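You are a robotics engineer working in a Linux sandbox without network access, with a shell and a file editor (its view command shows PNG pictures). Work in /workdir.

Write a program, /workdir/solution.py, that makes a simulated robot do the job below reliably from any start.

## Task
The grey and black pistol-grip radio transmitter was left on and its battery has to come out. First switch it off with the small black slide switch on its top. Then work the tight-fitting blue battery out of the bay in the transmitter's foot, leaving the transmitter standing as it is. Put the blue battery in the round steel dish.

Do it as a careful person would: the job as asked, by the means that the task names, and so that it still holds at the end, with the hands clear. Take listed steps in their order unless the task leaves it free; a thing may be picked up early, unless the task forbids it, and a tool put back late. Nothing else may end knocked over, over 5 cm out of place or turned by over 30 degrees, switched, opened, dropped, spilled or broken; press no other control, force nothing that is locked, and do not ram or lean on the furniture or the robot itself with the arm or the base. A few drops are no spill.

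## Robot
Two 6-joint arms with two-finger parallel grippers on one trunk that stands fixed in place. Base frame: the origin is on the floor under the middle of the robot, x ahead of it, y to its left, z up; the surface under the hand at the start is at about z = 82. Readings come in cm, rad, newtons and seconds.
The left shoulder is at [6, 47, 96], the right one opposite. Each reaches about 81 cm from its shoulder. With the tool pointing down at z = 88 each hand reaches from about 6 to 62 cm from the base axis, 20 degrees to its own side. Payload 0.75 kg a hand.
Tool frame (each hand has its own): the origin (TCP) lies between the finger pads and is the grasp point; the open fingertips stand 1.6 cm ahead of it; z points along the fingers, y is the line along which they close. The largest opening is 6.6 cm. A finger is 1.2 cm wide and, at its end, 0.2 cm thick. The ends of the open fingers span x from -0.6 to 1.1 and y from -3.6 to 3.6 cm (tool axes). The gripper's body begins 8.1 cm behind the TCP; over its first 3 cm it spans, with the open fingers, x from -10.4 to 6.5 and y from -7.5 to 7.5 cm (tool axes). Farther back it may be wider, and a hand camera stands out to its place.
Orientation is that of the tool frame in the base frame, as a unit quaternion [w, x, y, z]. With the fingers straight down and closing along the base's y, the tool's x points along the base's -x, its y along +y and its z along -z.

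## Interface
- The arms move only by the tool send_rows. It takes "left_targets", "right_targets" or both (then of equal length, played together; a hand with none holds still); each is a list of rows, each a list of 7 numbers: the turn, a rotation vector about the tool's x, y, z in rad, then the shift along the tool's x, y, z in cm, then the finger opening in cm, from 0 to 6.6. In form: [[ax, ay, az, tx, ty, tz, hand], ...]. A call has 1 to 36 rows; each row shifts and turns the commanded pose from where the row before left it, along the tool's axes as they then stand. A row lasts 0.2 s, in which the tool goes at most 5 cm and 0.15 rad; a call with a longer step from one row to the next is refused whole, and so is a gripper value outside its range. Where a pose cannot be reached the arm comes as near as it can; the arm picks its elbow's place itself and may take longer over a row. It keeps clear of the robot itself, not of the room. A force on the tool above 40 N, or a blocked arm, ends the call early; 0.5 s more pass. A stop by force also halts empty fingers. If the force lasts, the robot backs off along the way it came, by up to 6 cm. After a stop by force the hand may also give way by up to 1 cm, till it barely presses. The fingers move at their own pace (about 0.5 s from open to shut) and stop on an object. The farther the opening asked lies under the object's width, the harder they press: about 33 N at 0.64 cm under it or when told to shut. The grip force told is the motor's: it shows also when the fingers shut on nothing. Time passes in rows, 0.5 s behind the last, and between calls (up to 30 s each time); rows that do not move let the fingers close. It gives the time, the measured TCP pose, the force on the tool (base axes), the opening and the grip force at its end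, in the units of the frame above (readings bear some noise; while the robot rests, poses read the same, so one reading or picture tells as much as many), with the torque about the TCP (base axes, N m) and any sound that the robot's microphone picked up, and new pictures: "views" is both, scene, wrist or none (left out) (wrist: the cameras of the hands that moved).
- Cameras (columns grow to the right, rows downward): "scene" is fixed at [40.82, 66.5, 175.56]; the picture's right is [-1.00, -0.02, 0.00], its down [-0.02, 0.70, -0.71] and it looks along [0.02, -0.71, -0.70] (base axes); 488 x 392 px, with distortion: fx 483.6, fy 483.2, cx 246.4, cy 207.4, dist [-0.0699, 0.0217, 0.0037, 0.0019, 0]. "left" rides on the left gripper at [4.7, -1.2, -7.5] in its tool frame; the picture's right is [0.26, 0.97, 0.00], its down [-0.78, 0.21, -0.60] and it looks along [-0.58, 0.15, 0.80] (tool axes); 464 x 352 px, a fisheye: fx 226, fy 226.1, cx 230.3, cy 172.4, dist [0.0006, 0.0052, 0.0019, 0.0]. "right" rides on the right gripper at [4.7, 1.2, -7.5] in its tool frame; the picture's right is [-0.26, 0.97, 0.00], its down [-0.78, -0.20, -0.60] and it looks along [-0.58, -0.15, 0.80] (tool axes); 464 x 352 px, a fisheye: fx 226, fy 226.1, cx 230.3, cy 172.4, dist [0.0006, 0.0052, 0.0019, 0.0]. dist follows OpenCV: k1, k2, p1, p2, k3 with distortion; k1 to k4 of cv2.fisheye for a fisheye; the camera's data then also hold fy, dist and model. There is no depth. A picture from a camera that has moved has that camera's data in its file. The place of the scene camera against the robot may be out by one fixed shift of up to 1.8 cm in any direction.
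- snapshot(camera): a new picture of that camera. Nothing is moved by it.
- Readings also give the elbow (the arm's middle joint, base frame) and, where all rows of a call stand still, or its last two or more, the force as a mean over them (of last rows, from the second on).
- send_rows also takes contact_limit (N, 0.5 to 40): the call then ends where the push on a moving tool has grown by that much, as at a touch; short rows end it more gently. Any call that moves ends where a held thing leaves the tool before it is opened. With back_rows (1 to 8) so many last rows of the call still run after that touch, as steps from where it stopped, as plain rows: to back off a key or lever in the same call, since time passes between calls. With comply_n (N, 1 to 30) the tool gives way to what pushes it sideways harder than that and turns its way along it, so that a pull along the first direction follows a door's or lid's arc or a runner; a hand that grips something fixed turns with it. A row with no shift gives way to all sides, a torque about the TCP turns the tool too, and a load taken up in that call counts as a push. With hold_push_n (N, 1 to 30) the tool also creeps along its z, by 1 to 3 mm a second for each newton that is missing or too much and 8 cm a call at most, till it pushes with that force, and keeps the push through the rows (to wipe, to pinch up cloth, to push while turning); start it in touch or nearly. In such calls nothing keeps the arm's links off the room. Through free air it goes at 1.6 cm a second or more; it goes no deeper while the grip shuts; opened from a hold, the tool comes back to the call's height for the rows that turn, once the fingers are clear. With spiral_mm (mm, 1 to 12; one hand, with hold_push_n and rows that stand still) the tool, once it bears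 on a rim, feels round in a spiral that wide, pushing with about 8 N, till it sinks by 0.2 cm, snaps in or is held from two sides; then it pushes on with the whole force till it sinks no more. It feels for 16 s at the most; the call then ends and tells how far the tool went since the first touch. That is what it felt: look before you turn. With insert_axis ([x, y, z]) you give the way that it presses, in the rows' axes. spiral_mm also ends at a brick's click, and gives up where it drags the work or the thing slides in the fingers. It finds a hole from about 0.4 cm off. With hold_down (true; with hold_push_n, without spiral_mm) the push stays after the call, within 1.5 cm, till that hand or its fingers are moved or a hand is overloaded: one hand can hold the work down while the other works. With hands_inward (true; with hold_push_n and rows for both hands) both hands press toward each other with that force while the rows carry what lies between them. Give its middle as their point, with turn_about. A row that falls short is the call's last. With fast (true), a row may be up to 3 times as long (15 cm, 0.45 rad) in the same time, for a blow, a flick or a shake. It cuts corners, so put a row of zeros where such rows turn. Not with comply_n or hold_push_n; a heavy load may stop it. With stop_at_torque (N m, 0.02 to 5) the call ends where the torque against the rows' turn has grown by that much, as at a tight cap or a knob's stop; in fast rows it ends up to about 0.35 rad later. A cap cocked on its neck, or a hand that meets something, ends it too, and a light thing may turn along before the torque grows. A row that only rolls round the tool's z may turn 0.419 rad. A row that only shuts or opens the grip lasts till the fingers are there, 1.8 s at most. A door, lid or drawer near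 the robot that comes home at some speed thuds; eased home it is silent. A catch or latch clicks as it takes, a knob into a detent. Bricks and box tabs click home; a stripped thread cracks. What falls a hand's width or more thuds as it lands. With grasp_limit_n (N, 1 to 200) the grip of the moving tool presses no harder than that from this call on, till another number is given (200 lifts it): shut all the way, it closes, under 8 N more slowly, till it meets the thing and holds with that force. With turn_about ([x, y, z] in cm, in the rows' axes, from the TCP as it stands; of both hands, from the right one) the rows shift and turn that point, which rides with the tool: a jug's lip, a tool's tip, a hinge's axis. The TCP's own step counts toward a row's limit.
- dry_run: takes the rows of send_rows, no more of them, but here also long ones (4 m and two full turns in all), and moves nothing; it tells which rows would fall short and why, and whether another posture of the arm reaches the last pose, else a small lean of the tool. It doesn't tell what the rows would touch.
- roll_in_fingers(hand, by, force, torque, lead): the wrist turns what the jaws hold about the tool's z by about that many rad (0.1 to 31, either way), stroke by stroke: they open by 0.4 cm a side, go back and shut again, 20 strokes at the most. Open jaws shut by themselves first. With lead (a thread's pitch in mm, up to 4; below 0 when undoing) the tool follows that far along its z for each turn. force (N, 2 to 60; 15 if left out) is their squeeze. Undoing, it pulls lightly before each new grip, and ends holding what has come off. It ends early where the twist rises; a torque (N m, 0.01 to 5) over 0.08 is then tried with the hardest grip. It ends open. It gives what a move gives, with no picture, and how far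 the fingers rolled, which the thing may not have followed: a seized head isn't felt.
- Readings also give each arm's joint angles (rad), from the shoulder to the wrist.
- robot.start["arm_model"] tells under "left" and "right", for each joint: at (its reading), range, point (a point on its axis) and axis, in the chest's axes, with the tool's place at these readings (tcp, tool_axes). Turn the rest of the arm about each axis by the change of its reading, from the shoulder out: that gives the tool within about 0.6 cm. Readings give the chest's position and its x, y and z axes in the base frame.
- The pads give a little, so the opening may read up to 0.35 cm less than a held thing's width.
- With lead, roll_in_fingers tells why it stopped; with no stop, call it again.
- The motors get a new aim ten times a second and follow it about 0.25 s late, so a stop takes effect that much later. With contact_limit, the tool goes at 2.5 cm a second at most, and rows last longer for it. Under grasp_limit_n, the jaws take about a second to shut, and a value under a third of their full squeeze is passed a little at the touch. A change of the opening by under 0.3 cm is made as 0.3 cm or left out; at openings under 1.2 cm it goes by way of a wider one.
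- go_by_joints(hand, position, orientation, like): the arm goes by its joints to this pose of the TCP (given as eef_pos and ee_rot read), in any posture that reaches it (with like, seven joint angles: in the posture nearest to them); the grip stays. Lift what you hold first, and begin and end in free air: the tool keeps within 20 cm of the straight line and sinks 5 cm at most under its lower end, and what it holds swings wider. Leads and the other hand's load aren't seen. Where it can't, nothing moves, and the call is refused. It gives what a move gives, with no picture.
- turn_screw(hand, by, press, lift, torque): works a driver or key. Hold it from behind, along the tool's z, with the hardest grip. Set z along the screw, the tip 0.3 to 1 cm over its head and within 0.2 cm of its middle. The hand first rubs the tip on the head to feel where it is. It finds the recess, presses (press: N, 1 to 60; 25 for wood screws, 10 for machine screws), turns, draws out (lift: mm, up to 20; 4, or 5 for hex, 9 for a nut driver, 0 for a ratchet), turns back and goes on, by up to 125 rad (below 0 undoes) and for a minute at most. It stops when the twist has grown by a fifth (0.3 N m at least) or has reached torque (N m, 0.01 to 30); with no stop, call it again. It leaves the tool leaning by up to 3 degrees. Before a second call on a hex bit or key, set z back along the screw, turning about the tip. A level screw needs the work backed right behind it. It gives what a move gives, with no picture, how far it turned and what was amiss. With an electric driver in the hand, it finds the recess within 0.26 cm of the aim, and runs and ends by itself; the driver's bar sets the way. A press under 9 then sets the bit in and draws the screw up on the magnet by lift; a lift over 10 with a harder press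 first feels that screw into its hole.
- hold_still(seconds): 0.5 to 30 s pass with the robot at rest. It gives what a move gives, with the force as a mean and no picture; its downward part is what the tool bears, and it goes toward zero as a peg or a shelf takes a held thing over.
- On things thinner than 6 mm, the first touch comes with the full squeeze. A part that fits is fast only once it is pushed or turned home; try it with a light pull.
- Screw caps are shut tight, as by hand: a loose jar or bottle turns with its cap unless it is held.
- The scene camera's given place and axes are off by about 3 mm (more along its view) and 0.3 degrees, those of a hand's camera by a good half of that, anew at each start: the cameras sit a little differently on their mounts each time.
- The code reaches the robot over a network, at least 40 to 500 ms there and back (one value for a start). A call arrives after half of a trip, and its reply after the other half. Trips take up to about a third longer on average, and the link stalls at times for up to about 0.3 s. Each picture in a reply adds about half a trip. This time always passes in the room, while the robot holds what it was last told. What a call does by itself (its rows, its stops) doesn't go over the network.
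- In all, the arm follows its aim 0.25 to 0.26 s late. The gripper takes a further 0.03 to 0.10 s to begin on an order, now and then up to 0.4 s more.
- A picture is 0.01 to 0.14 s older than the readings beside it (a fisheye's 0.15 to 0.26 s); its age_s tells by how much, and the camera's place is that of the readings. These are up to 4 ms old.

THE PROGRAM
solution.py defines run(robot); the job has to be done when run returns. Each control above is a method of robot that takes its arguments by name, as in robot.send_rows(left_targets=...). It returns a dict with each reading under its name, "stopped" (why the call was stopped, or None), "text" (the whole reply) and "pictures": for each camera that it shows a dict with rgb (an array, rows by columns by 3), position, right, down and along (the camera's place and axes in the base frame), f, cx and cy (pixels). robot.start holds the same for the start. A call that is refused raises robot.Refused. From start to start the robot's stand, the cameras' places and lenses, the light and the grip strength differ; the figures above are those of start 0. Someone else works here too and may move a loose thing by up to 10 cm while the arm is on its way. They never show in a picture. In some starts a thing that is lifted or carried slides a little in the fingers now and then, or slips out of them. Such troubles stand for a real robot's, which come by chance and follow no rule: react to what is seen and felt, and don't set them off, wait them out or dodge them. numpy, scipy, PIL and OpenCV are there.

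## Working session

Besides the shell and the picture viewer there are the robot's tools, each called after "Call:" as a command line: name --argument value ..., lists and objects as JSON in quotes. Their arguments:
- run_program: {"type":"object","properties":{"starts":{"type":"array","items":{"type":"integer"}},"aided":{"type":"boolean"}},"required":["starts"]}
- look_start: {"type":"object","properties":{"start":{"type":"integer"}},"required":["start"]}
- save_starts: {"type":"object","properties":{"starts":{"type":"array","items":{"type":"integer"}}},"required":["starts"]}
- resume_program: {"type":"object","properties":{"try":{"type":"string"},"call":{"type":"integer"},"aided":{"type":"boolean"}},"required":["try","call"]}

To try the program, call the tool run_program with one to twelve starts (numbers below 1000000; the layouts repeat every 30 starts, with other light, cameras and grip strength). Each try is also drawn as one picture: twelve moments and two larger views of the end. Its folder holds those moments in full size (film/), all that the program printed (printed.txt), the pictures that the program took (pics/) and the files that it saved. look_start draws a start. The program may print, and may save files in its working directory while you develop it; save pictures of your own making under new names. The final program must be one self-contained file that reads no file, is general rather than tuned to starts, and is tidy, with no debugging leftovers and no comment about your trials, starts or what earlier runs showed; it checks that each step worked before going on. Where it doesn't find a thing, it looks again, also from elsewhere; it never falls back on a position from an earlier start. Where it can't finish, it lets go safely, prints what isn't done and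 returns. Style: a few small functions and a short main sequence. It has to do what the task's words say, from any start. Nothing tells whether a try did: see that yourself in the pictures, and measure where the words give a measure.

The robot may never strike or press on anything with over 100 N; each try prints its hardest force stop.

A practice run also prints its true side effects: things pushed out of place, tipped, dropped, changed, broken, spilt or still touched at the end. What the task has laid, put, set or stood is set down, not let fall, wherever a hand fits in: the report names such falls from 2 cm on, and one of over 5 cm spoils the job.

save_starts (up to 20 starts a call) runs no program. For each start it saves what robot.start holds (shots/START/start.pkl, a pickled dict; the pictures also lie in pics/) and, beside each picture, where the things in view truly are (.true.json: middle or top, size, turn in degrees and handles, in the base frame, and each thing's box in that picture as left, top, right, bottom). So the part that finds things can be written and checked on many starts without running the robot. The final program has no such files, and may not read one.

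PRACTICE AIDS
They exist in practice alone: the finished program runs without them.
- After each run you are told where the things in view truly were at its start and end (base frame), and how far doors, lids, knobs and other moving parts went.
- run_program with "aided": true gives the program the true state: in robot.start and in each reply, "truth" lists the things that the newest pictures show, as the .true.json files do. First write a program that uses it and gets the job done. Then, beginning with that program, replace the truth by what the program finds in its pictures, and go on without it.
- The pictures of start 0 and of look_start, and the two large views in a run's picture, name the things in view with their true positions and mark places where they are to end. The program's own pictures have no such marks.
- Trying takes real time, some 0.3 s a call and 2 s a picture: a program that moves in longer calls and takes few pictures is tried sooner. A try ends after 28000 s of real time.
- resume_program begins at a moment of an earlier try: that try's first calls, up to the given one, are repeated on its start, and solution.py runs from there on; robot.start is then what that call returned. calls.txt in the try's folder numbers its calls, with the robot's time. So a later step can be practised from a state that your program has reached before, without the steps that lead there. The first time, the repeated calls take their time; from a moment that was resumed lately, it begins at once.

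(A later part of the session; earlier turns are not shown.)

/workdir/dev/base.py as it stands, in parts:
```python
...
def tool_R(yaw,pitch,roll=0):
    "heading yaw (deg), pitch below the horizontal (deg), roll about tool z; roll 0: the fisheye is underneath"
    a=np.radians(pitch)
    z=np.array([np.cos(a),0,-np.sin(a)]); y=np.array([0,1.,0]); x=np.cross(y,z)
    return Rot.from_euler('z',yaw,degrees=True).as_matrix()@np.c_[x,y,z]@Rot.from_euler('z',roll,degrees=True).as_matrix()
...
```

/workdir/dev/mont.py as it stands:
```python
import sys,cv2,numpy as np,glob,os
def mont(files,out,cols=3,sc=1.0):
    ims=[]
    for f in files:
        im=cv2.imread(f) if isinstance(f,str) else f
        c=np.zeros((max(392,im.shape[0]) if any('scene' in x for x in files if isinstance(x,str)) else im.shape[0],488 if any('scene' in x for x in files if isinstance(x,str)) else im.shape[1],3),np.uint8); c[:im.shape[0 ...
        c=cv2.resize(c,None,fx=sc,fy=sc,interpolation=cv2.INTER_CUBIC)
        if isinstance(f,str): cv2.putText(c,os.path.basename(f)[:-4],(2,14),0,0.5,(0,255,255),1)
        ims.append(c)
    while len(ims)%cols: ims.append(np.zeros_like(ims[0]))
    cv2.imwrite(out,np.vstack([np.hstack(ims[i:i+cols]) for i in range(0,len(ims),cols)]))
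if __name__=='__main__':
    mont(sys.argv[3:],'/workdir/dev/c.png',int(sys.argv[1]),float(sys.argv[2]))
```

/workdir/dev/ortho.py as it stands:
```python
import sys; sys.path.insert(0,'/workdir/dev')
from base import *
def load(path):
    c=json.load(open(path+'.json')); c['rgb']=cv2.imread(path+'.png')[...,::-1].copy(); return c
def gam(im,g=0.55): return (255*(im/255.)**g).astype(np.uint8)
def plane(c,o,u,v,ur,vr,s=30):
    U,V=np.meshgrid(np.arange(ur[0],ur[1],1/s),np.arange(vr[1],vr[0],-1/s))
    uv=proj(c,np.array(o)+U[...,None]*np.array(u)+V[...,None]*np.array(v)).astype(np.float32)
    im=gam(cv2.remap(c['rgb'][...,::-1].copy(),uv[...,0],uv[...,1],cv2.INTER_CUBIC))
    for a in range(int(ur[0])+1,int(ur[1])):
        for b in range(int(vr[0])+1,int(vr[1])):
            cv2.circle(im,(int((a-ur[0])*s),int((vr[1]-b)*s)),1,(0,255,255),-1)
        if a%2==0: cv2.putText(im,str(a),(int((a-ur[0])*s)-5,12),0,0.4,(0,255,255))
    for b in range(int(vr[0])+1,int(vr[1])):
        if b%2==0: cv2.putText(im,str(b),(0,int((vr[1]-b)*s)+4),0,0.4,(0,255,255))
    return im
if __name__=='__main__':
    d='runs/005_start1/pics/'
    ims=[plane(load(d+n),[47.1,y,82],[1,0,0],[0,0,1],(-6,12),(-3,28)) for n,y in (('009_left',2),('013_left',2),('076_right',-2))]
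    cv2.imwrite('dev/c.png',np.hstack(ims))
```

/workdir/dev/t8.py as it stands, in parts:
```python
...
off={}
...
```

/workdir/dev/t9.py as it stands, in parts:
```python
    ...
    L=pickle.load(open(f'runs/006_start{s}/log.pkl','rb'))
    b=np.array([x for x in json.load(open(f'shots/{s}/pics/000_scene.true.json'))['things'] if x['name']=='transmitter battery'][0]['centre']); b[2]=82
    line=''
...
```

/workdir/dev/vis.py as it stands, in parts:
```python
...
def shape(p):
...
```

```bash
cd /workdir && python3 - <<'E'
import json,pickle
for t in json.load(open('shots/1/pics/000_scene.true.json'))['things']:
    if any(k in t['name'] for k in ('battery','dish','transmitter','switch')): print(t)
P,_=pickle.load(open('dev/shape.pkl','rb')); print({k:round(float(v),2) for k,v in P.items()})
for s in (0,1,2,3,4,5):
    st=pickle.load(open(f'shots/{s}/start.pkl','rb')); print(st['pictures']['left']['dist'].tolist(),st['pictures']['left']['f'],st['pictures']['scene']['position'],st['chest position'])
E
python3 - <<'E'
import sys; sys.path.insert(0,'/workdir/dev')
from mont import mont
import pickle,cv2
from ortho import gam
L=pickle.load(open('/workdir/runs/006_start3/log.pkl','rb'))
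ims=[gam(r['pictures'][h]['rgb'][:352,:464,::-1].copy(),0.75) for tag,h,r,p,R in L if p is None]
mont(ims,'/workdir/dev/c.png',3,1)
E
```

```text
{'name': 'transmitter switch', 'centre': [47.7, 0.0, 101.8], 'handles': [[47.7, 0.0, 101.9]], 'moves': 'slides', 'axis': [1.0, 0.0, 0.0], 'now': 1.2, 'shut_open': [0.0, 1.2], 'box': [143, 235, 151, 244]}
{'name': 'radio transmitter', 'centre': [49.9, 0.0, 95.1], 'size': [12.9, 8.4, 26.2], 'yaw': 0.0, 'tilt': 0, 'foot_top_z': [82.0, 108.2], 'box': [105, 230, 181, 329]}
{'name': 'transmitter battery', 'centre': [47.1, 0.0, 85.3], 'size': [5.2, 2.1, 1.4], 'yaw': 0.0, 'tilt': 0, 'foot_top_z': [84.6, 86.0], 'box': [149, 282, 172, 299]}
{'name': 'steel parts dish', 'centre': [47.0, 18.0, 83.2], 'size': [11.6, 11.3, 2.5], 'yaw': -90.0, 'tilt': 0, 'foot_top_z': [82.0, 84.5], 'box': [171, 328, 230, 381]}
{'fx0': -3.22, 'fx1': 9.09, 'fy': 4.18, 'fr': 1.0, 'ft': 0.3, 'fz': 2.15, 'fc': 0.33, 'bx': 3.02, 'by': 1.04, 'bz': 2.87, 'br': 0.37, 'c0': 3.09, 'c1': 7.26, 'c2': 1.95, 'c3': 5.86, 'cy': 1.59, 'cc': 0.74, 'cd': 0.52, 'hy': 2.44, 'hc': 0.27, 'h0': -3.53, 'h0z': 13.57, 'h1': -2.15, 'hb': 12.68, 'h2': 7.83, 'h3': 9.3, 'h3z': 14.02, 'h4': 8.95, 'h5': -2.85, 'ht': 19.18, 'hr': 0.3, 'wx': 5.88, 'wz': 16.02, 'wr': 2.45, 'w0': -5.15, 'w1': -3.45, 'ax': 7.33, 'ay': 0.81, 'ar0': 0.43, 'ar1': 0.31, 'kx': 0.6, 'kl': 0.55, 'kw': 0.69, 'kt': 20.24, 'p0': -1.46, 'p1': 1.51, 'pw': 0.77, 'l0': -2.48, 'l1': 2.23, 'lz0': 15.67, 'lz1': 18.04, 't0': -0.54, 't1': -1.02, 'tz': 9.08, 'tm': 10.69, 'tw': 0.64, 'tt': 0.28}
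[0.0006, 0.0052, 0.0019, 0.0] 226.0 [ 40.82  66.5  175.56] [0.0, 0.0, 95.99]
[0.0006, 0.0052, 0.0019, 0.0] 226.0 [ 67.5   65.55 168.07] [0.01, -0.0, 95.99]
[0.0006, 0.0052, 0.0019, 0.0] 226.0 [ 74.27 102.66 176.36] [-0.01, -0.01, 96.0]
[0.0006, 0.0052, 0.0019, 0.0] 226.0 [ 58.54 106.37 179.6 ] [0.0, 0.0, 96.0]
[0.0006, 0.0052, 0.0019, 0.0] 226.0 [-39.43  66.82 183.88] [0.0, -0.01, 96.0]
[0.0006, 0.0052, 0.0019, 0.0] 226.0 [ 60.32  64.01 172.96] [-0.02, -0.02, 96.0]
```

View /workdir/dev/c.png

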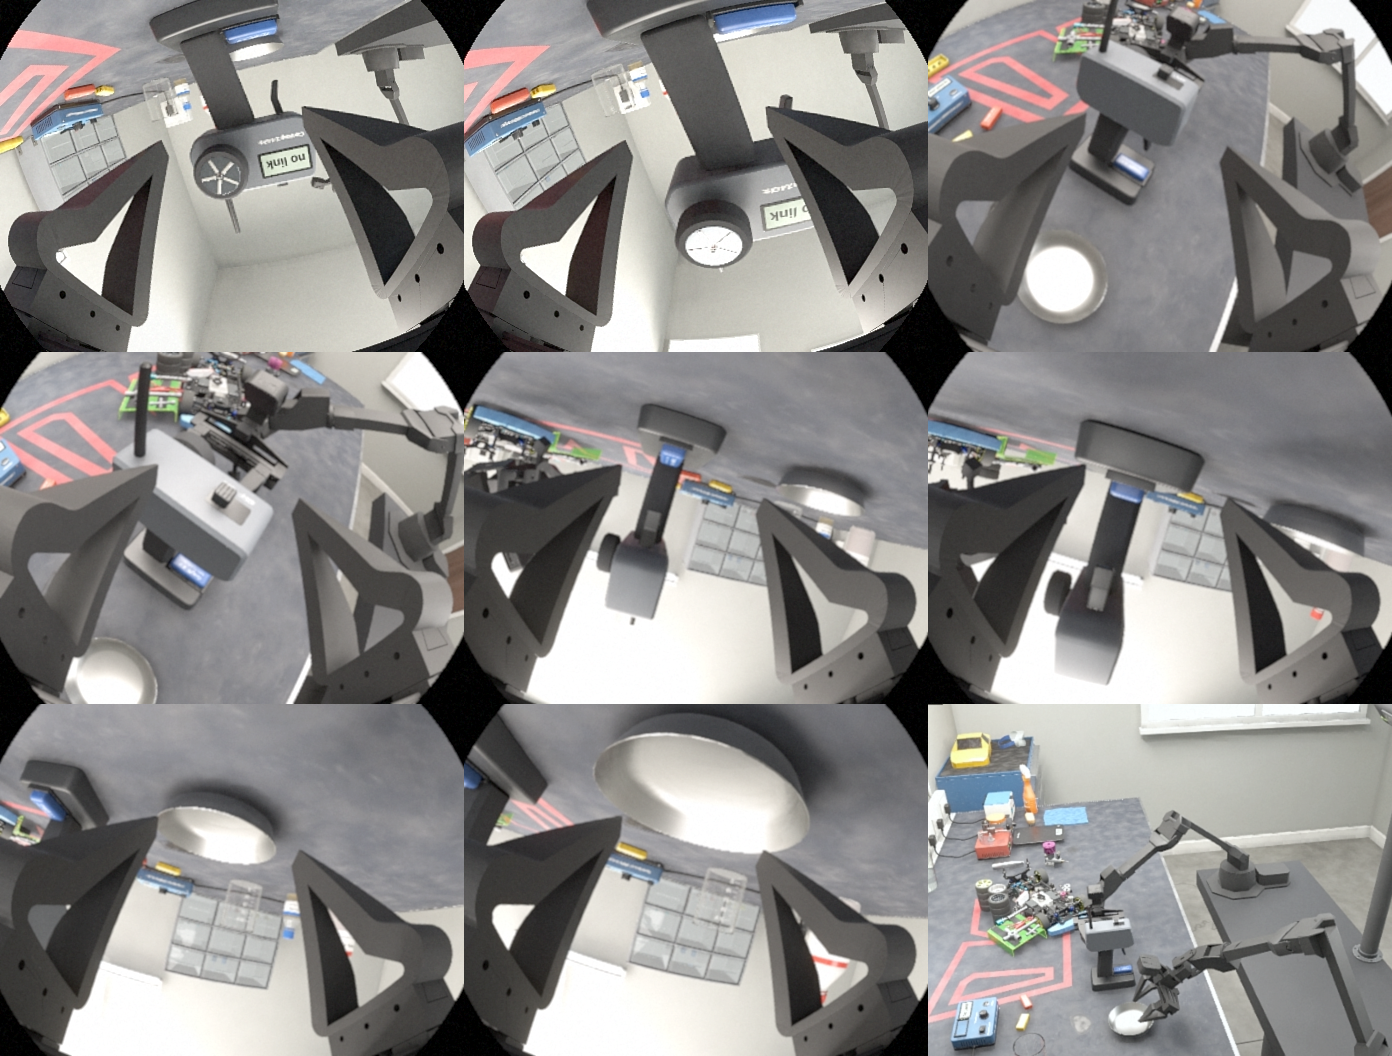

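```bash
cd /workdir && cat > dev/p_geo.py <<'E'
"""Switch the radio transmitter off, take its battery out and lay it in the steel dish.

Lengths are in cm and poses are 4 x 4 matrices. Things are found by fitting the outline
of a simple model to the edges in a picture. Each hand is steered by its own camera,
because the arms' readings are centimetres and degrees off.
"""
import cv2
import numpy as np
from numpy.linalg import inv, norm
from scipy.spatial import ConvexHull
from scipy.spatial.transform import Rotation

TABLE_Z = 82.0


class Failed(Exception):
    """A step could not be done."""


# ---------------------------------------------------------------- geometry

def unit(v):
    return v / norm(v, axis=-1, keepdims=True)


def frame(position=(0, 0, 0), turn=(0, 0, 0)):
    """The pose with this position and rotation vector."""
    pose = np.eye(4)
    pose[:3, :3], pose[:3, 3] = Rotation.from_rotvec(turn).as_matrix(), position
    return pose


def turn_of(pose):
    return Rotation.from_matrix(pose[:3, :3]).as_rotvec()


def apply(pose, points):
    return np.asarray(points) @ pose[:3, :3].T + pose[:3, 3]


def tool(position, heading, dip, roll=0):
    """A tool pose from degrees: compass heading, dip below level, roll (0: camera underneath)."""
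    return frame(position, Rotation.from_euler("ZYZ", [heading, 90 + dip, roll], degrees=True).as_rotvec())


def project(picture, points):
    """Pixels of points that are given in the camera's own axes."""
    x, y, z = np.moveaxis(points, -1, 0)
    k = picture["dist"]
    if picture["model"] == "fisheye":
        side = np.hypot(x, y) + 1e-9
        angle = np.arctan2(side, z)
        scale = angle * np.polyval([*k[::-1], 1], angle ** 2) / side
        u, v = x * scale, y * scale
    else:
        x, y = x / z, y / z
        r2 = x * x + y * y
        scale = np.polyval([k[4], k[1], k[0], 1], r2)
        u = x * scale + 2 * k[2] * x * y + k[3] * (r2 + 2 * x * x)
        v = y * scale + 2 * k[3] * x * y + k[2] * (r2 + 2 * y * y)
    return np.stack([picture["f"] * u + picture["cx"], picture["fy"] * v + picture["cy"]], -1)


def sight(picture, pixel):
    """The direction, in the base frame, in which a pixel looks."""
    direction = np.array([0.0, 0.0, 1.0])
    for _ in range(30):
        miss = (pixel - project(picture, direction)) / picture["f"]
        direction = unit(direction + 0.7 * np.append(miss, 0))
    return picture["pose"][:3, :3] @ direction


def camera_pose(picture):
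    pose = frame(picture["position"])
    axes = np.c_[picture["right"], picture["down"], picture["along"]]
    pose[:3, :3] = Rotation.from_matrix(axes).as_matrix()
    return pose


# ---------------------------------------------------------------- models, as convex parts

def slab(x0, x1, y, z, corner=0.01):
    """A level rectangle with round corners, symmetric in y."""
    arc = np.linspace(0, np.pi / 2, 4 if corner < 3 else 10)
    return [(x + sx * corner * (np.cos(a) - 1), sy * (y + corner * (np.sin(a) - 1)), z)
            for x, sx in ((x0, -1), (x1, 1)) for sy in (-1, 1) for a in arc]


def prism(profile, y0, y1):
    return [(x, y, z) for x, z in profile for y in (y0, y1)]


def circle(a, b, radius, count=20):
    return [(a + radius * np.cos(t), b + radius * np.sin(t)) for t in np.arange(count) * 2 * np.pi / count]


def knob(x):
    return {"knob": slab(x - .55, x + .55, .69, 19.18) + slab(x - .55, x + .55, .69, 20.24)}


def fingers(gap, sections):
    """The two fingers from cross-sections (x, thickness, z) in the tool frame."""
    return {f"finger{side}": [(x, side * (gap / 2 + y), z) for x, thick, z in sections for y in (0, thick)]
            for side in (1, -1)}


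FINGER_ENDS = [(-.07, .11, 1.6), (.91, .11, 1.6), (-.75, 2.0, -2), (1.7, 1.43, -2)]
FINGER_BULK = [(-.3, .4, 1.8), (1.1, .4, 1.8), (-1.2, 3.2, -3), (2.1, 3.2, -3), (-1.8, 4.2, -6.5), (2.8, 4.2, -6.5)]

# The transmitter's frame: on the table under the battery's middle, x toward the grip, z up.
BODY = {
    "foot": slab(-3.22, 9.09, 4.18, 0, 1) + slab(-2.92, 8.79, 3.88, 2.15, 1) + slab(-2.59, 8.46, 3.55, 2.6, .67),
    "bay": slab(-3, 3, 1.45, 2.6) + slab(-3, 3, 1.45, 2.9),
    "grip": [(x, side * y, z) for x0, x1, z in ((3.09, 7.26, 2.6), (1.95, 5.86, 12.68)) for side in (1, -1)
             for x, y in ((x0, 1.07), (x0 + .74, 1.59), (x1 - .74, 1.59), (x1, 1.07))],
    "head": prism([(-3.53, 13.57), (-2.15, 12.68), (7.83, 12.68), (9.3, 14.02), (8.95, 18.88), (8.65, 19.18),
                   (-2.55, 19.18), (-2.85, 18.88)], -2.17, 2.17)
    + prism([(-3.26, 13.68), (-2.04, 12.95), (7.72, 12.95), (9.03, 14.13), (8.68, 18.91), (-2.58, 18.91)], -2.44, 2.44),
    "wheel": prism(circle(5.88, 16.02, 2.45), -5.15, -3.45),
    "aerial": [(x, y, z) for z, r in ((19.18, .43), (26.2, .31)) for x, y in circle(7.33, .81, r, 10)],
    "plate": slab(-1.46, 1.51, .77, 19.18) + slab(-1.46, 1.51, .77, 19.24),
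    "display": prism([(x, z) for x in (-2.48, 2.23) for z in (15.67, 18.04)], -2.49, -2.44),
    "trigger": prism([(-.82, 12.68), (-.26, 12.68), (-.82, 10.69), (-.26, 10.69)], -.64, .64),
    "trigger end": prism([(-1.3, 9.08), (-.74, 9.08), (-.82, 10.69), (-.26, 10.69)], -.64, .64),
}
BATTERY = {"battery": slab(-2.6, 2.6, 1.05, 2.9, .37) + slab(-2.6, 2.6, 1.05, 3.63, .37)
           + slab(-2.49, 2.49, .94, 3.89, .26) + slab(-2.23, 2.23, .68, 4.0)}
BATTERY_MIDDLE = np.array([0, 0, 3.4])
KNOB_ON, KNOB_OFF = 0.6, -0.6
DISH = {"rim": [(x, y, z) for z in (2.45, 2.5) for x, y in circle(0, 0, 5.72, 40)]}


# ---------------------------------------------------------------- fitting a model to a picture

def is_hidden(solid, points):
    """Which points a convex solid hides from a camera at the origin."""
    faces = ConvexHull(solid).equations
    closing = points @ faces[:, :3].T
    with np.errstate(all="ignore"):
        cut = -faces[:, 3] / closing
    enter, leave = np.where(closing < 0, cut, 0).max(1), np.where(closing > 0, cut, 9).min(1)
    return (enter < leave) & (enter < 1 - 0.15 / norm(points, axis=1))


def outline(picture, model, pose):
    """Visible points of the parts' outlines, 3 pixels apart, with outward normals and part names (camera axes)."""
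    solids = {name: apply(inv(picture["pose"]) @ pose, part) for name, part in model.items()}
    points, normals, names = [], [], []
    for name, solid in solids.items():
        ahead = unit(solid.mean(0))
        across = unit(np.cross(ahead, [.8, .5, .1]))
        flat = solid @ np.c_[across, np.cross(ahead, across)] / np.maximum(solid @ ahead, .01)[:, None]
        first = solid[ConvexHull(flat).vertices]
        second = np.roll(first, -1, 0)
        lengths = norm(unit(second) - unit(first), axis=1) * picture["f"]
        at = np.interp(np.arange(1.5, lengths.sum(), 3), np.r_[0, lengths.cumsum()], np.arange(len(first) + 1))
        edge, share = at.astype(int), (at % 1)[:, None]
        points += list(first[edge] * (1 - share) + second[edge] * share)
        normals += list(unit(np.cross(second[edge], first[edge])))
        names += [name] * len(at)
    points, normals, names = np.reshape(points, (-1, 3)), np.reshape(normals, (-1, 3)), np.array(names)
    pixels = project(picture, points)
    seen = ((pixels > 4) & (pixels < np.array(picture["rgb"].shape[1::-1]) - 5)).all(1) & (points[:, 2] > 0)
    if picture["model"] == "fisheye":
        seen &= norm(pixels - [picture["cx"], picture["cy"]], axis=1) < 235
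    for name, solid in {**solids, **picture["covers"]}.items():
        seen &= (names == name) | ~is_hidden(solid, points)
    if seen.sum() < 10:
        raise Failed("the thing is out of view")
    return points[seen], normals[seen], names[seen]


def edges(picture, model, pose, pivot, reach):
    """Edge strength across the outline, in half-pixel steps, and how a small move shifts the outline."""
    points, normals, names = outline(picture, model, pose)
    pixels = project(picture, points)
    along = unit(project(picture, points + .01 * np.cross(normals, unit(points))) - pixels)
    across = along[:, ::-1] * [1, -1]
    gain = ((project(picture, points + .01 * normals) - pixels) * across).sum(1, keepdims=True) / .01
    line = pixels[:, None] + np.arange(-reach - 1, reach + 1.1, .5)[:, None] * across[:, None]
    image = cv2.GaussianBlur(picture["rgb"].astype(np.float32), (0, 0), .6)
    colour = sum(cv2.remap(image, (line + step * along[:, None]).astype(np.float32), None, cv2.INTER_LINEAR,
                           borderMode=cv2.BORDER_REPLICATE) for step in (-2, 0, 2))
    level = cv2.GaussianBlur(colour, (0, 1), 10, borderType=cv2.BORDER_REPLICATE)[:, 2:-2].mean(2, keepdims=True)
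    change = (colour[:, 4:] - colour[:, :-4]) / (level + 60)
    blue_ends = .7 * np.maximum((change[..., 0] - change[..., 2]) * np.sign(gain), 0)
    strength = np.where((names == "battery")[:, None], blue_ends, norm(change, axis=2)) ** 2
    points, normals = apply(picture["pose"], points), normals @ picture["pose"][:3, :3].T
    return strength / (strength + .15 ** 2), np.c_[np.cross(points - pivot, normals), normals] * gain, names


def nearest_edges(strength, width):
    """For each outline point, the offset (pixels) and the weight of the best edge near it."""
    offsets = (np.arange(strength.shape[1]) - strength.shape[1] // 2)[1:-1] / 2
    before, here, after = strength[:, :-2], strength[:, 1:-1], strength[:, 2:]
    weight = ((here >= before) & (here > after)) * here * np.exp(-.5 * (offsets / width) ** 2)
    exact = offsets + np.clip(.25 * (before - after) / np.minimum(before - 2 * here + after, -1e-6), -.5, .5)
    best = np.arange(len(weight)), weight.argmax(1)
    return exact[best], weight[best]


def fit(picture, model, guess, spread, pivot=None):
    """Move a model from its guessed pose on to the picture's edges; gives the match (0 to 1) and the pose.

    spread is how far off the guess may be: three turns about the pivot and three shifts.
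    """
    pivot = guess[:3, 3] if pivot is None else pivot
    spread, change, random = np.array(spread), np.zeros(6), np.random.default_rng(0)

    def pose():
        return frame(pivot + change[3:], change[:3]) @ frame(-pivot) @ guess

    for reach, share, blurs in ((40, 1, (5, 4, 3, 2.5, 2, 1.5, 1)), (20, .2, (3, 2, 1.5, 1))):
        strength, slope, names = edges(picture, model, pose(), pivot + change[3:], reach)
        weight = np.where(names == "battery", 3, 1)
        mean, scatter = np.zeros(6), np.diag(spread ** 2) * share
        for blur in blurs:
            soft = cv2.GaussianBlur(cv2.dilate(strength, np.ones((1, int(4 * blur) - 1))), (0, 1), blur)
            soft[:, [0, -1]] = soft.mean(1, keepdims=True)
            tries = random.multivariate_normal(mean, scatter, 2000)
            column = np.clip((tries @ slope.T + reach) * 2 + .5, 0, 4 * reach).astype(int)
            score = soft[np.arange(len(soft)), column] @ weight / weight.sum()
            best = tries[np.argsort(.002 * (((tries + change) / spread) ** 2).sum(1) - score)[:60]]
            mean, scatter = best.mean(0), np.cov(best.T) * 1.5
        change += mean
    for width in (3, 2, 1.5, 1.2, 1.2):
        strength, slope, _ = edges(picture, model, pose(), pivot + change[3:], 6)
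        offset, weight = nearest_edges(strength, width)
        pull = slope.T * weight / 4
        change += np.linalg.solve(pull @ slope + np.diag(spread ** -2), pull @ offset - change / spread ** 2)
    return weight.mean(), pose()
E
cat > dev/p_arm.py <<'E'


# ---------------------------------------------------------------- an arm with its camera

class Arm:
    """One arm. It is steered in joint space, so that the joints' dry friction can be allowed for."""

    JOINTS = [0, 1, 3, 4, 5, 6]
    DEAD_BAND = np.radians([.25, 1.8, .6, .8, .4, .5])
    WRIST = np.array([1, 0, 0, 1, 1, 1])

    def __init__(self, robot, hand):
        self.robot, self.hand, self.opening = robot, hand, 6.6
        start, model = robot.start, robot.start["arm_model"][hand]
        self.zero, self.limits, points, axes = (np.array(model[key])[self.JOINTS]
                                                for key in ("at", "range", "point", "axis"))
        self.points, self.axes = points + start["chest position"], unit(axes)
        self.tool = frame(np.add(model["tcp"], start["chest position"]),
                          Rotation.from_matrix(np.transpose(model["tool_axes"])).as_rotvec())
        self.note(start)
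        self.aim, self.side, self.home = self.joints, np.zeros(6), self.pose
        self.mount = self.measure_mount(start)

    def measure_mount(self, start):
        """The camera's pose on the tool, corrected by where it sees the fingertips."""
        picture = start["pictures"][self.hand]
        turn = Rotation.from_quat(np.roll(start[self.hand + "_ee_rot"], -1)).as_rotvec()
        mount = inv(frame(start[self.hand + "_eef_pos"], turn)) @ camera_pose(picture)
        stumps = fingers(6.2, [(x, 4, z) for x in (-1.5, 2.5) for z in (-1.7, -2.5)])
        picture = dict(picture, pose=mount, covers={name + " stump": apply(inv(mount), part)
                                                    for name, part in stumps.items()})
        match, found = fit(picture, fingers(6.6, FINGER_ENDS), frame(), [1e-4] * 3 + [.25] * 3)
        self.dbg = match, found[:3, 3]
        return inv(found) @ mount if match > .45 else mount

    def note(self, reply):
        self.joints = np.array(reply[self.hand + "_joint angles"])[self.JOINTS]
        self.pose, self.gap = self.forward(self.joints)[0], reply[self.hand + "_finger_gap"]
        self.reply = reply

    def forward(self, joints):
        """The tool's pose at these joint angles, and how it shifts and turns with each of them."""
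        links = [np.eye(4)]
        for point, axis, angle in zip(self.points, self.axes, joints - self.zero):
            links.append(links[-1] @ frame(point, axis * angle) @ frame(-point))
        pose = links[-1] @ self.tool
        axes = np.array([link[:3, :3] @ axis for link, axis in zip(links, self.axes)])
        points = np.array([apply(link, point) for link, point in zip(links, self.points)])
        return pose, np.c_[np.cross(axes, pose[:3, 3] - points), axes].T

    def solve(self, goal, joints, free=1, turn_weight=20):
        """The joint angles for a pose, sought from the given ones, and by how much they miss it."""
        weight = np.repeat([1, turn_weight], 3)
        for _ in range(60):
            pose, slope = self.forward(joints)
            miss = np.r_[goal[:3, 3] - pose[:3, 3], turn_of(goal @ inv(pose))] * weight
            slope = slope * weight[:, None] * free
            step = np.linalg.solve(slope.T @ slope + .4 * np.eye(6), slope.T @ miss)
            if abs(step).max() < 1e-5:
                break
            joints = np.clip(joints + step * min(1, .3 / abs(step).max()), *self.limits.T)
        return joints, norm(miss)

    def travel(self, goal):
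        """A long move through free air."""
        seeds = [np.r_[self.zero[:3], forearm, 1, roll] for forearm in (0, 1.5, -1.5) for roll in (0, 2, -2)]
        found = [self.solve(goal, seed) for seed in [self.joints] + seeds]
        joints = min(found, key=lambda f: 10 * f[1] + 10 * (f[0][4] < 0) + abs(f[0] - self.joints).sum())[0]
        pose = self.forward(joints)[0]
        turn = np.roll(Rotation.from_matrix(pose[:3, :3]).as_quat(), 1)
        self.side = np.where(abs(joints - self.aim) > self.DEAD_BAND, np.sign(joints - self.aim), self.side)
        self.note(self.robot.go_by_joints(hand=self.hand, position=pose[:3, 3].tolist(), orientation=turn.tolist(),
                                          like=np.insert(joints, 2, 0).tolist()))
        self.aim = self.joints if self.reply["stopped"] else joints

    def send(self, aims, **options):
        poses = [self.forward(aim)[0] for aim in [self.aim, *aims]]
        steps = [inv(before) @ after for before, after in zip(poses, poses[1:])]
        rows = [np.r_[turn_of(step), step[:3, 3], self.opening].tolist() for step in steps]
        self.note(self.robot.send_rows(**{self.hand + "_targets": rows}, **options))
        self.aim = self.joints if self.reply["stopped"] else aims[-1]

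    def move(self, goal, pace=1.0, free=1, turn_weight=20, **options):
        """A straight move, pace cm a row. A joint that turns back is first taken across its dead band."""
        way = inv(self.pose) @ goal
        count = min(int(max(norm(way[:3, 3]) / pace, norm(turn_of(way)) / .06)) + 1, 36)
        joints, aims = self.joints, [self.aim]
        for share in np.arange(1, count + 1) / count:
            after = self.solve(self.pose @ frame(way[:3, 3] * share, turn_of(way) * share), joints, free, turn_weight)[0]
            side = np.where(abs(after - joints) > .002 / count, np.sign(after - joints), self.side)
            aims.append(aims[-1] + after - joints + self.DEAD_BAND * (side - self.side) / 2)
            joints, self.side = after, side
        self.send(aims[1:], **options)

    def reach(self, goal, within=.12, **options):
        """Move, then trim what is left with the joints that stick least."""
        self.move(goal, **options)
        for _ in range(5):
            miss = norm(goal[:3, 3] - self.pose[:3, 3])
            if miss < within:
                break
            self.move(goal) if miss > .7 else self.move(goal, free=self.WRIST, turn_weight=4)

    def grip(self, opening, force=200):
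        self.opening = opening
        self.send([self.aim] * 3, grasp_limit_n=force)
        return self.gap

    def look(self):
        """A picture by the hand's camera, with the camera's pose and the fingers that cover part of it."""
        self.note(self.robot.hold_still(seconds=.5))
        picture = self.robot.snapshot(camera=self.hand)["pictures"][self.hand]
        covers = {name + " bulk": apply(inv(self.mount), part)
                  for name, part in fingers(self.gap - .2, FINGER_BULK).items()}
        return dict(picture, pose=self.pose @ self.mount, covers=covers)
E
cat > dev/t11.py <<'E'
import pickle,time,json
exec(open('dev/p_geo.py').read()+open('dev/p_arm.py').read())
np.set_printoptions(precision=2,suppress=True,linewidth=200)
class R: pass
import sys; sys.path.insert(0,'dev'); import base
print(abs(tool((0,0,0),-70,25,170)[:3,:3]-base.tool_R(-70,25,170)).max())
for s in range(14):
    r=R(); r.start=pickle.load(open(f'shots/{s}/start.pkl','rb')); t=time.time()
    a=[Arm(r,h) for h in ('left','right')]
    print(s,[(round(x.dbg[0],2),x.dbg[1]) for x in a],round(time.time()-t,2))
E
python3 dev/t11.py; python3 dev/t8.py
```

```text
2.220446049250313e-16
0 [(np.float64(0.88), array([-0.02, -0.13,  0.12])), (np.float64(0.85), array([-0.01, -0.03,  0.36]))] 0.15
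1 [(np.float64(0.74), array([-0.28, -0.17,  0.1 ])), (np.float64(0.83), array([0.04, 0.05, 0.17]))] 0.14
2 [(np.float64(0.88), array([-0.24, -0.01,  0.08])), (np.float64(0.89), array([-0.01,  0.15,  0.45]))] 0.15
3 [(np.float64(0.89), array([-0.31, -0.04, -0.16])), (np.float64(0.93), array([-0.13,  0.05,  0.13]))] 0.15
4 [(np.float64(0.9), array([ 0.33, -0.23, -0.13])), (np.float64(0.85), array([-0.03,  0.07,  0.14]))] 0.15
5 [(np.float64(0.61), array([-0.25,  0.06, -0.08])), (np.float64(0.66), array([ 0.09, -0.11,  0.01]))] 0.15
6 [(np.float64(0.91), array([-0.03, -0.24,  0.37])), (np.float64(0.88), array([-0.01,  0.07,  0.25]))] 0.15
7 [(np.float64(0.76), array([ 0.24, -0.2 ,  0.04])), (np.float64(0.83), array([ 0.03,  0.09, -0.12]))] 0.15
8 [(np.float64(0.84), array([-0.06,  0.02, -0.19])), (np.float64(0.87), array([ 0.06, -0.  , -0.21]))] 0.14
9 [(np.float64(0.83), array([-0.14, -0.11,  0.1 ])), (np.float64(0.81), array([ 0.2 ,  0.09, -0.01]))] 0.15
10 [(np.float64(0.89), array([-0.14,  0.  , -0.36])), (np.float64(0.88), array([-0.15,  0.01,  0.08]))] 0.15
11 [(np.float64(0.9), array([-0.16, -0.12,  0.27])), (np.float64(0.92), array([0.33, 0.17, 0.01]))] 0.14
12 [(np.float64(0.88), array([ 0.08, -0.01, -0.03])), (np.float64(0.92), array([0.01, 0.2 , 0.  ]))] 0.13
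13 [(np.float64(0.89), array([ 0.15, -0.11, -0.11])), (np.float64(0.87), array([-0.08,  0.06,  0.04]))] 0.11
(0, 'right') [-0.01 -0.02  0.32] sd [0.   0.   0.01] [0.91 0.87] [ 4.86  1.29 -7.76]
(0, 'left') [-0.   -0.14  0.07] sd [0.   0.01 0.02] [0.69 0.7  0.85 0.92 0.85 0.88] [ 4.61 -1.19 -7.6 ]
(2, 'right') [0.   0.16 0.4 ] sd [0. 0. 0.] [0.83 0.91] [ 4.81  1.01 -7.79]
(2, 'left') [-0.23 -0.02  0.03] sd [0.   0.01 0.02] [0.71 0.71 0.89 0.86 0.87 0.87] [ 4.81 -1.26 -7.59]
(3, 'right') [-0.12  0.05  0.09] sd [0. 0. 0.] [0.91 0.91] [ 4.81  1.11 -7.53]
(3, 'left') [-0.3  -0.04 -0.19] sd [0.   0.   0.02] [0.7  0.63 0.87 0.88 0.87 0.84] [ 5.01 -1.12 -7.35]
(4, 'right') [-0.02  0.09  0.1 ] sd [0.   0.   0.01] [0.84 0.84] [ 4.78  1.24 -7.53]
(4, 'left') [ 0.35 -0.24 -0.2 ] sd [0.   0.01 0.02] [0.74 0.75 0.87 0.91 0.87 0.91] [ 4.43 -1.11 -7.33]
(5, 'right') [ 0.17 -0.1   0.05] sd [0.01 0.01 0.02] [0.88 0.84] [ 4.56  1.27 -7.46]
(5, 'left') [-0.21  0.06 -0.05] sd [0.01 0.01 0.04] [0.6  0.69 0.86 0.88 0.81 0.84] [ 4.84 -1.21 -7.48]
(6, 'right') [0.   0.09 0.21] sd [0.   0.   0.01] [0.88 0.87] [ 4.69  1.23 -7.65]
(6, 'left') [-0.01 -0.25  0.33] sd [0.01 0.01 0.01] [0.73 0.78 0.83 0.86 0.88 0.93] [ 4.84 -1.07 -7.88]
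(7, 'right') [ 0.05  0.1  -0.18] sd [0.   0.   0.01] [0.9 0.9] [ 4.7   1.22 -7.24]
(7, 'left') [ 0.27 -0.22 -0.04] sd [0.   0.   0.01] [0.7  0.73 0.87 0.87 0.84 0.85] [ 4.44 -1.15 -7.5 ]
(8, 'right') [ 0.07  0.   -0.23] sd [0.01 0.01 0.02] [0.94 0.91] [ 4.71  1.19 -7.24]
(8, 'left') [-0.05  0.01 -0.22] sd [0.   0.01 0.03] [0.68 0.69 0.86 0.88 0.86 0.82] [ 4.67 -1.28 -7.31]
(9, 'right') [ 0.21  0.1  -0.05] sd [0.01 0.01 0.02] [0.87 0.85] [ 4.4   1.18 -7.38]
(9, 'left') [-0.13 -0.11  0.04] sd [0.   0.01 0.02] [0.74 0.7  0.79 0.87 0.9  0.89] [ 4.92 -1.09 -7.62]
(10, 'right') [-0.13  0.02  0.03] sd [0.   0.01 0.01] [0.9  0.89] [ 4.93  1.17 -7.51]
(10, 'left') [-0.13 -0.01 -0.39] sd [0.01 0.01 0.03] [0.68 0.7  0.8  0.86 0.85 0.85] [ 4.71 -1.21 -7.14]
(11, 'right') [ 0.34  0.18 -0.05] sd [0. 0. 0.] [0.92 0.89] [ 4.42  1.15 -7.41]
(11, 'left') [-0.15 -0.13  0.23] sd [0.01 0.01 0.03] [0.69 0.78 0.84 0.88 0.89 0.87] [ 4.87 -1.19 -7.75]
(12, 'right') [ 0.02  0.2  -0.04] sd [0. 0. 0.] [0.9  0.89] [ 4.6   1.08 -7.42]
(12, 'left') [ 0.09 -0.03 -0.06] sd [0.   0.   0.01] [0.75 0.77 0.82 0.87 0.84 0.88] [ 4.7  -1.2  -7.47]
[0.84 0.5 ] {'a0': -0.07, 'a1': 0.91, 't0': 0.11, 'b0': -0.75, 'b1': 1.7, 't1': 1.43, 'u1': 2.0, 'g': -0.01} [ 0.   -0.01  0.01] [0.17 0.12 0.19]
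```

```bash
cd /workdir && cat > dev/t12.py <<'E'
import pickle,time,json,sys
exec(open('dev/p_geo.py').read()+open('dev/p_arm.py').read())
sys.path.insert(0,'dev'); from mont import mont
np.set_printoptions(precision=2,suppress=True,linewidth=200)
ims=[]
for s in range(40):
    st=pickle.load(open(f'shots/{s}/start.pkl','rb')); c=st['pictures']['scene']; c=dict(c,pose=camera_pose(c),covers={})
    T={x['name']:x for x in json.load(open(f'shots/{s}/pics/000_scene.true.json'))['things']}
    d=T.get('steel parts dish'); b=T.get('transmitter battery')
    if d is None or b is None: print(s,'missing',d is None,b is None); 
    b=np.array([[52.1,-5,85.3],[47.1,0,85.3],[47.1,-5,85.3]][s%3]); 
    u=project(c,apply(inv(c['pose']),b+[0,8,2])).round().astype(int)
    im=cv2.copyMakeBorder(c['rgb'][...,::-1],100,100,100,100,0)[u[1]+100-72:u[1]+100+72,u[0]+100-64:u[0]+100+64].copy()
    im=cv2.resize(im,None,fx=1.5,fy=1.5,interpolation=cv2.INTER_CUBIC); cv2.putText(im,str(s),(2,14),0,.5,(0,255,255)); ims.append(im)
mont(ims,'dev/c.png',8,1)
E
python3 dev/t12.py
```

```text
(no output)
```

View /workdir/dev/c.png

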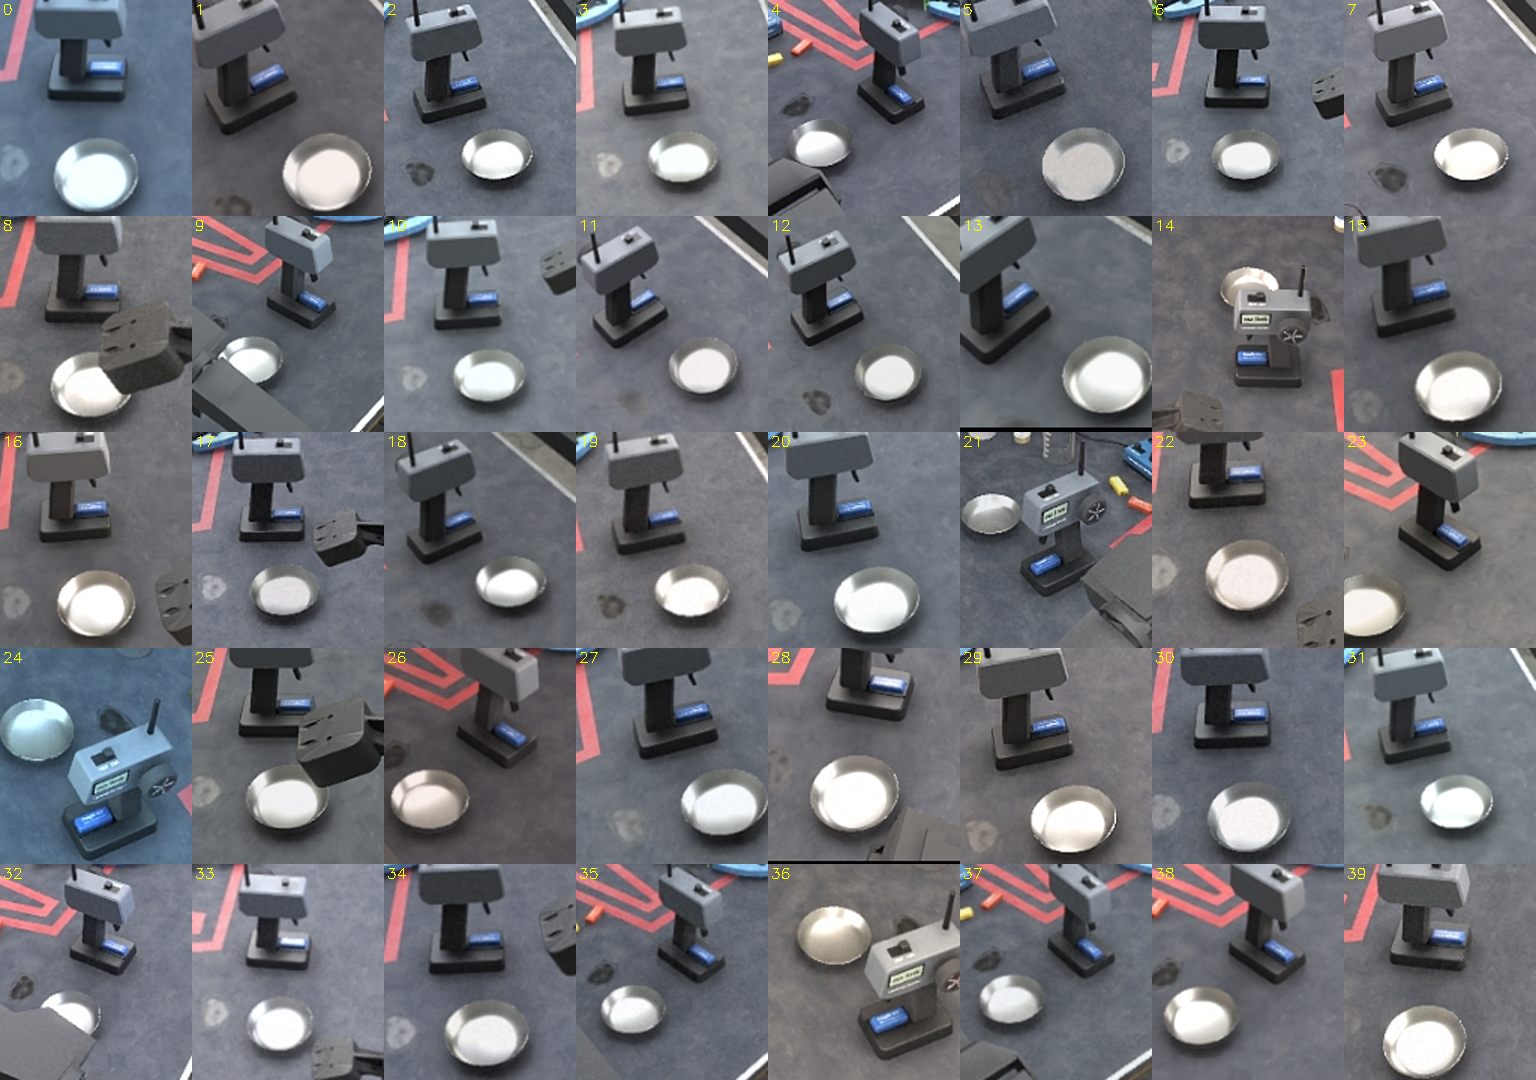

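```bash
cd /workdir && cat > dev/p_find.py <<'E'


# ---------------------------------------------------------------- finding things

def scene_picture(robot):
    picture = robot.snapshot(camera="scene")["pictures"]["scene"]
    return dict(picture, pose=camera_pose(picture), covers={})


def blue_spots(picture):
    """Direction and solid angle of each patch with the battery's colour."""
    colour = cv2.GaussianBlur(picture["rgb"].astype(np.float32), (0, 0), .8) + 8
    tint = np.median(np.log(colour / colour[..., 1:2]).reshape(-1, 3), axis=0)
    red, green, blue = np.moveaxis(np.log(colour) - tint, 2, 0)
    mask = (blue - red > .45) & (blue - green > .2) & (colour[..., 2] > 45)
    mask = cv2.morphologyEx(mask.astype(np.uint8), cv2.MORPH_CLOSE, np.ones((3, 3)))
    _, _, stats, middles = cv2.connectedComponentsWithStats(mask)
    return [(sight(picture, middle), area / picture["f"] ** 2)
            for middle, area in zip(middles[1:], stats[1:, cv2.CC_STAT_AREA]) if area >= 12]


def battery_places(picture, height):
    """Where blue patches of the battery's size lie, if they are at this height and within reach."""
    eye, places = picture["pose"][:3, 3], []
    for direction, angle in blue_spots(picture):
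        distance = (height - eye[2]) / min(direction[2], -1e-3)
        place = eye + distance * direction
        if 1.5 < angle * distance ** 2 < 22 and 15 < place[0] < 75 and abs(place[1]) < 45:
            places.append(place)
    return places


def search_transmitter(picture):
    """The best match and pose among all places and headings that the blue patches allow."""
    found = [(0, None)]
    for place in battery_places(picture, TABLE_Z + BATTERY_MIDDLE[2]):
        for heading in (-.6, -.3, 0, .3, .6):
            guess = frame(place - BATTERY_MIDDLE, (0, 0, heading))
            found.append(fit(picture, BODY | BATTERY, guess, [.01, .01, .12, .6, .6, .3]))
    return max(found, key=lambda item: item[0])
E
cat > dev/t13.py <<'E'
import pickle,time,json,sys
exec(open('dev/p_geo.py').read()+open('dev/p_arm.py').read()+open('dev/p_find.py').read())
np.set_printoptions(precision=2,suppress=True,linewidth=200)
for s in range(40):
    st=pickle.load(open(f'shots/{s}/start.pkl','rb')); c=st['pictures']['scene']; c=dict(c,pose=camera_pose(c),covers={})
    b=np.array([[52.1,-5,82],[47.1,0,82],[47.1,-5,82]][s%3]); t=time.time()
    P=battery_places(c,85.4); m,T=search_transmitter(c)
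    print(s,len(P),round(m,2),None if T is None else (T[:3,3]-b,np.degrees(turn_of(T))),round(time.time()-t,1))
E
python3 dev/t13.py
```

```text
0 4 0.67 (array([-0.38, -1.1 ,  0.33]), array([ 0.31,  0.38, -0.02])) 3.1
1 2 0.71 (array([-0.07, -0.26,  0.17]), array([ 0.25,  0.06, -0.82])) 1.5
2 4 0.79 (array([ 0.35, -1.54,  0.1 ]), array([ 0.09, -0.06, -1.07])) 2.0
3 4 0.78 (array([-0.36, -1.13,  0.14]), array([ 0.01,  0.22, -0.56])) 2.0
4 3 0.83 (array([ 0.72, -0.58,  0.1 ]), array([ 0.17, -0.03, -0.14])) 1.5
5 2 0.74 (array([-0.27, -1.87,  0.27]), array([0.31, 0.08, 0.13])) 1.1
6 4 0.75 (array([ 0.03, -1.91,  0.24]), array([0.06, 0.18, 1.65])) 2.0
7 3 0.78 (array([-1.26, -0.99,  0.2 ]), array([ 0.33,  0.22, -0.62])) 1.5
8 3 0.7 (array([ 0.09, -1.43,  0.4 ]), array([ 0.28,  0.22, -1.44])) 1.8
9 1 0.78 (array([ 1.93, -1.42,  0.22]), array([0.12, 0.1 , 0.42])) 0.5
10 3 0.75 (array([-0.6 , -1.16,  0.13]), array([ 0.01,  0.01, -0.79])) 1.7
11 2 0.78 (array([ 0.04, -1.71,  0.17]), array([ 0.11, -0.13,  0.12])) 1.0
12 2 0.75 (array([ 0.72, -0.89,  0.12]), array([-0.03, -0.12,  0.17])) 1.0
13 4 0.75 (array([-0.17, -1.08,  0.37]), array([ 0.53, -0.2 ,  0.3 ])) 1.7
14 2 0.73 (array([0.56, 1.76, 0.11]), array([0.03, 0.13, 0.52])) 1.1
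15 1 0.75 (array([-0.01, -1.3 ,  0.12]), array([ 0.18, -0.12,  0.04])) 1.0
16 1 0.7 (array([ 0.67, -0.82,  0.19]), array([ 0.22, -0.16, -0.28])) 0.9
17 4 0.76 (array([ 0.79, -1.23,  0.24]), array([0.17, 0.2 , 1.33])) 2.3
18 3 0.78 (array([-0.34, -1.45, -0.  ]), array([-0.09, -0.13, -0.09])) 2.0
19 2 0.76 (array([-0.51, -0.89,  0.19]), array([ 0.2 , -0.19, -0.83])) 1.3
20 3 0.77 (array([ 0.12, -1.5 ,  0.13]), array([ 0.14, -0.1 , -1.85])) 2.1
21 2 0.77 (array([-3.75,  5.74,  0.18]), array([-0.12, -0.17, -0.14])) 1.4
22 2 0.72 (array([ 0.6 , -6.89,  0.26]), array([0.33, 0.12, 0.14])) 1.2
23 2 0.83 (array([1.01, 4.33, 0.18]), array([-0.02,  0.1 , -0.56])) 1.0
24 2 0.77 (array([-4.87, -0.04,  0.17]), array([-0.22,  0.33,  0.44])) 1.2
25 3 0.72 (array([ 0.01, -5.31,  0.2 ]), array([ 0.1 ,  0.3 , -0.58])) 1.8
26 2 0.73 (array([ 1.33, -0.55,  0.34]), array([0.31, 0.05, 0.97])) 1.1
27 1 0.77 (array([-5.  , -2.35,  0.32]), array([0.23, 0.17, 0.09])) 0.6
28 2 0.74 (array([ 0.67, -6.38,  0.28]), array([ 0.26, -0.01,  0.29])) 1.1
29 1 0.79 (array([-0.09, -1.02,  0.15]), array([ 0.22,  0.25, -1.53])) 0.6
30 2 0.74 (array([ 0.16, -1.91,  0.22]), array([ 0.05,  0.32, -1.46])) 1.2
31 2 0.76 (array([-0.19, -2.37,  0.19]), array([0.27, 0.07, 0.8 ])) 1.1
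32 2 0.77 (array([ 1.09, -0.72,  0.2 ]), array([0.13, 0.08, 0.23])) 1.1
33 4 0.52 (array([ 12.52, -27.48,   0.04]), array([ -0.46,   0.46, -24.33])) 2.1
34 2 0.73 (array([-0.44, -1.36,  0.31]), array([0.35, 0.37, 1.34])) 1.2
35 2 0.76 (array([ 0.95, -0.73,  0.09]), array([-0.02,  0.09,  0.14])) 1.1
36 1 0.76 (array([0.24, 0.31, 0.09]), array([ 0.03, -0.16, -0.47])) 0.7
37 3 0.74 (array([ 2.76, -2.04,  0.15]), array([-0.07,  0.12, -0.62])) 1.6
38 2 0.78 (array([ 1.11, -0.64,  0.19]), array([ 0.16, -0.02,  0.75])) 1.2
39 4 0.72 (array([ 0.73, -0.28,  0.28]), array([ 0.31,  0.23, -1.13])) 2.4
```

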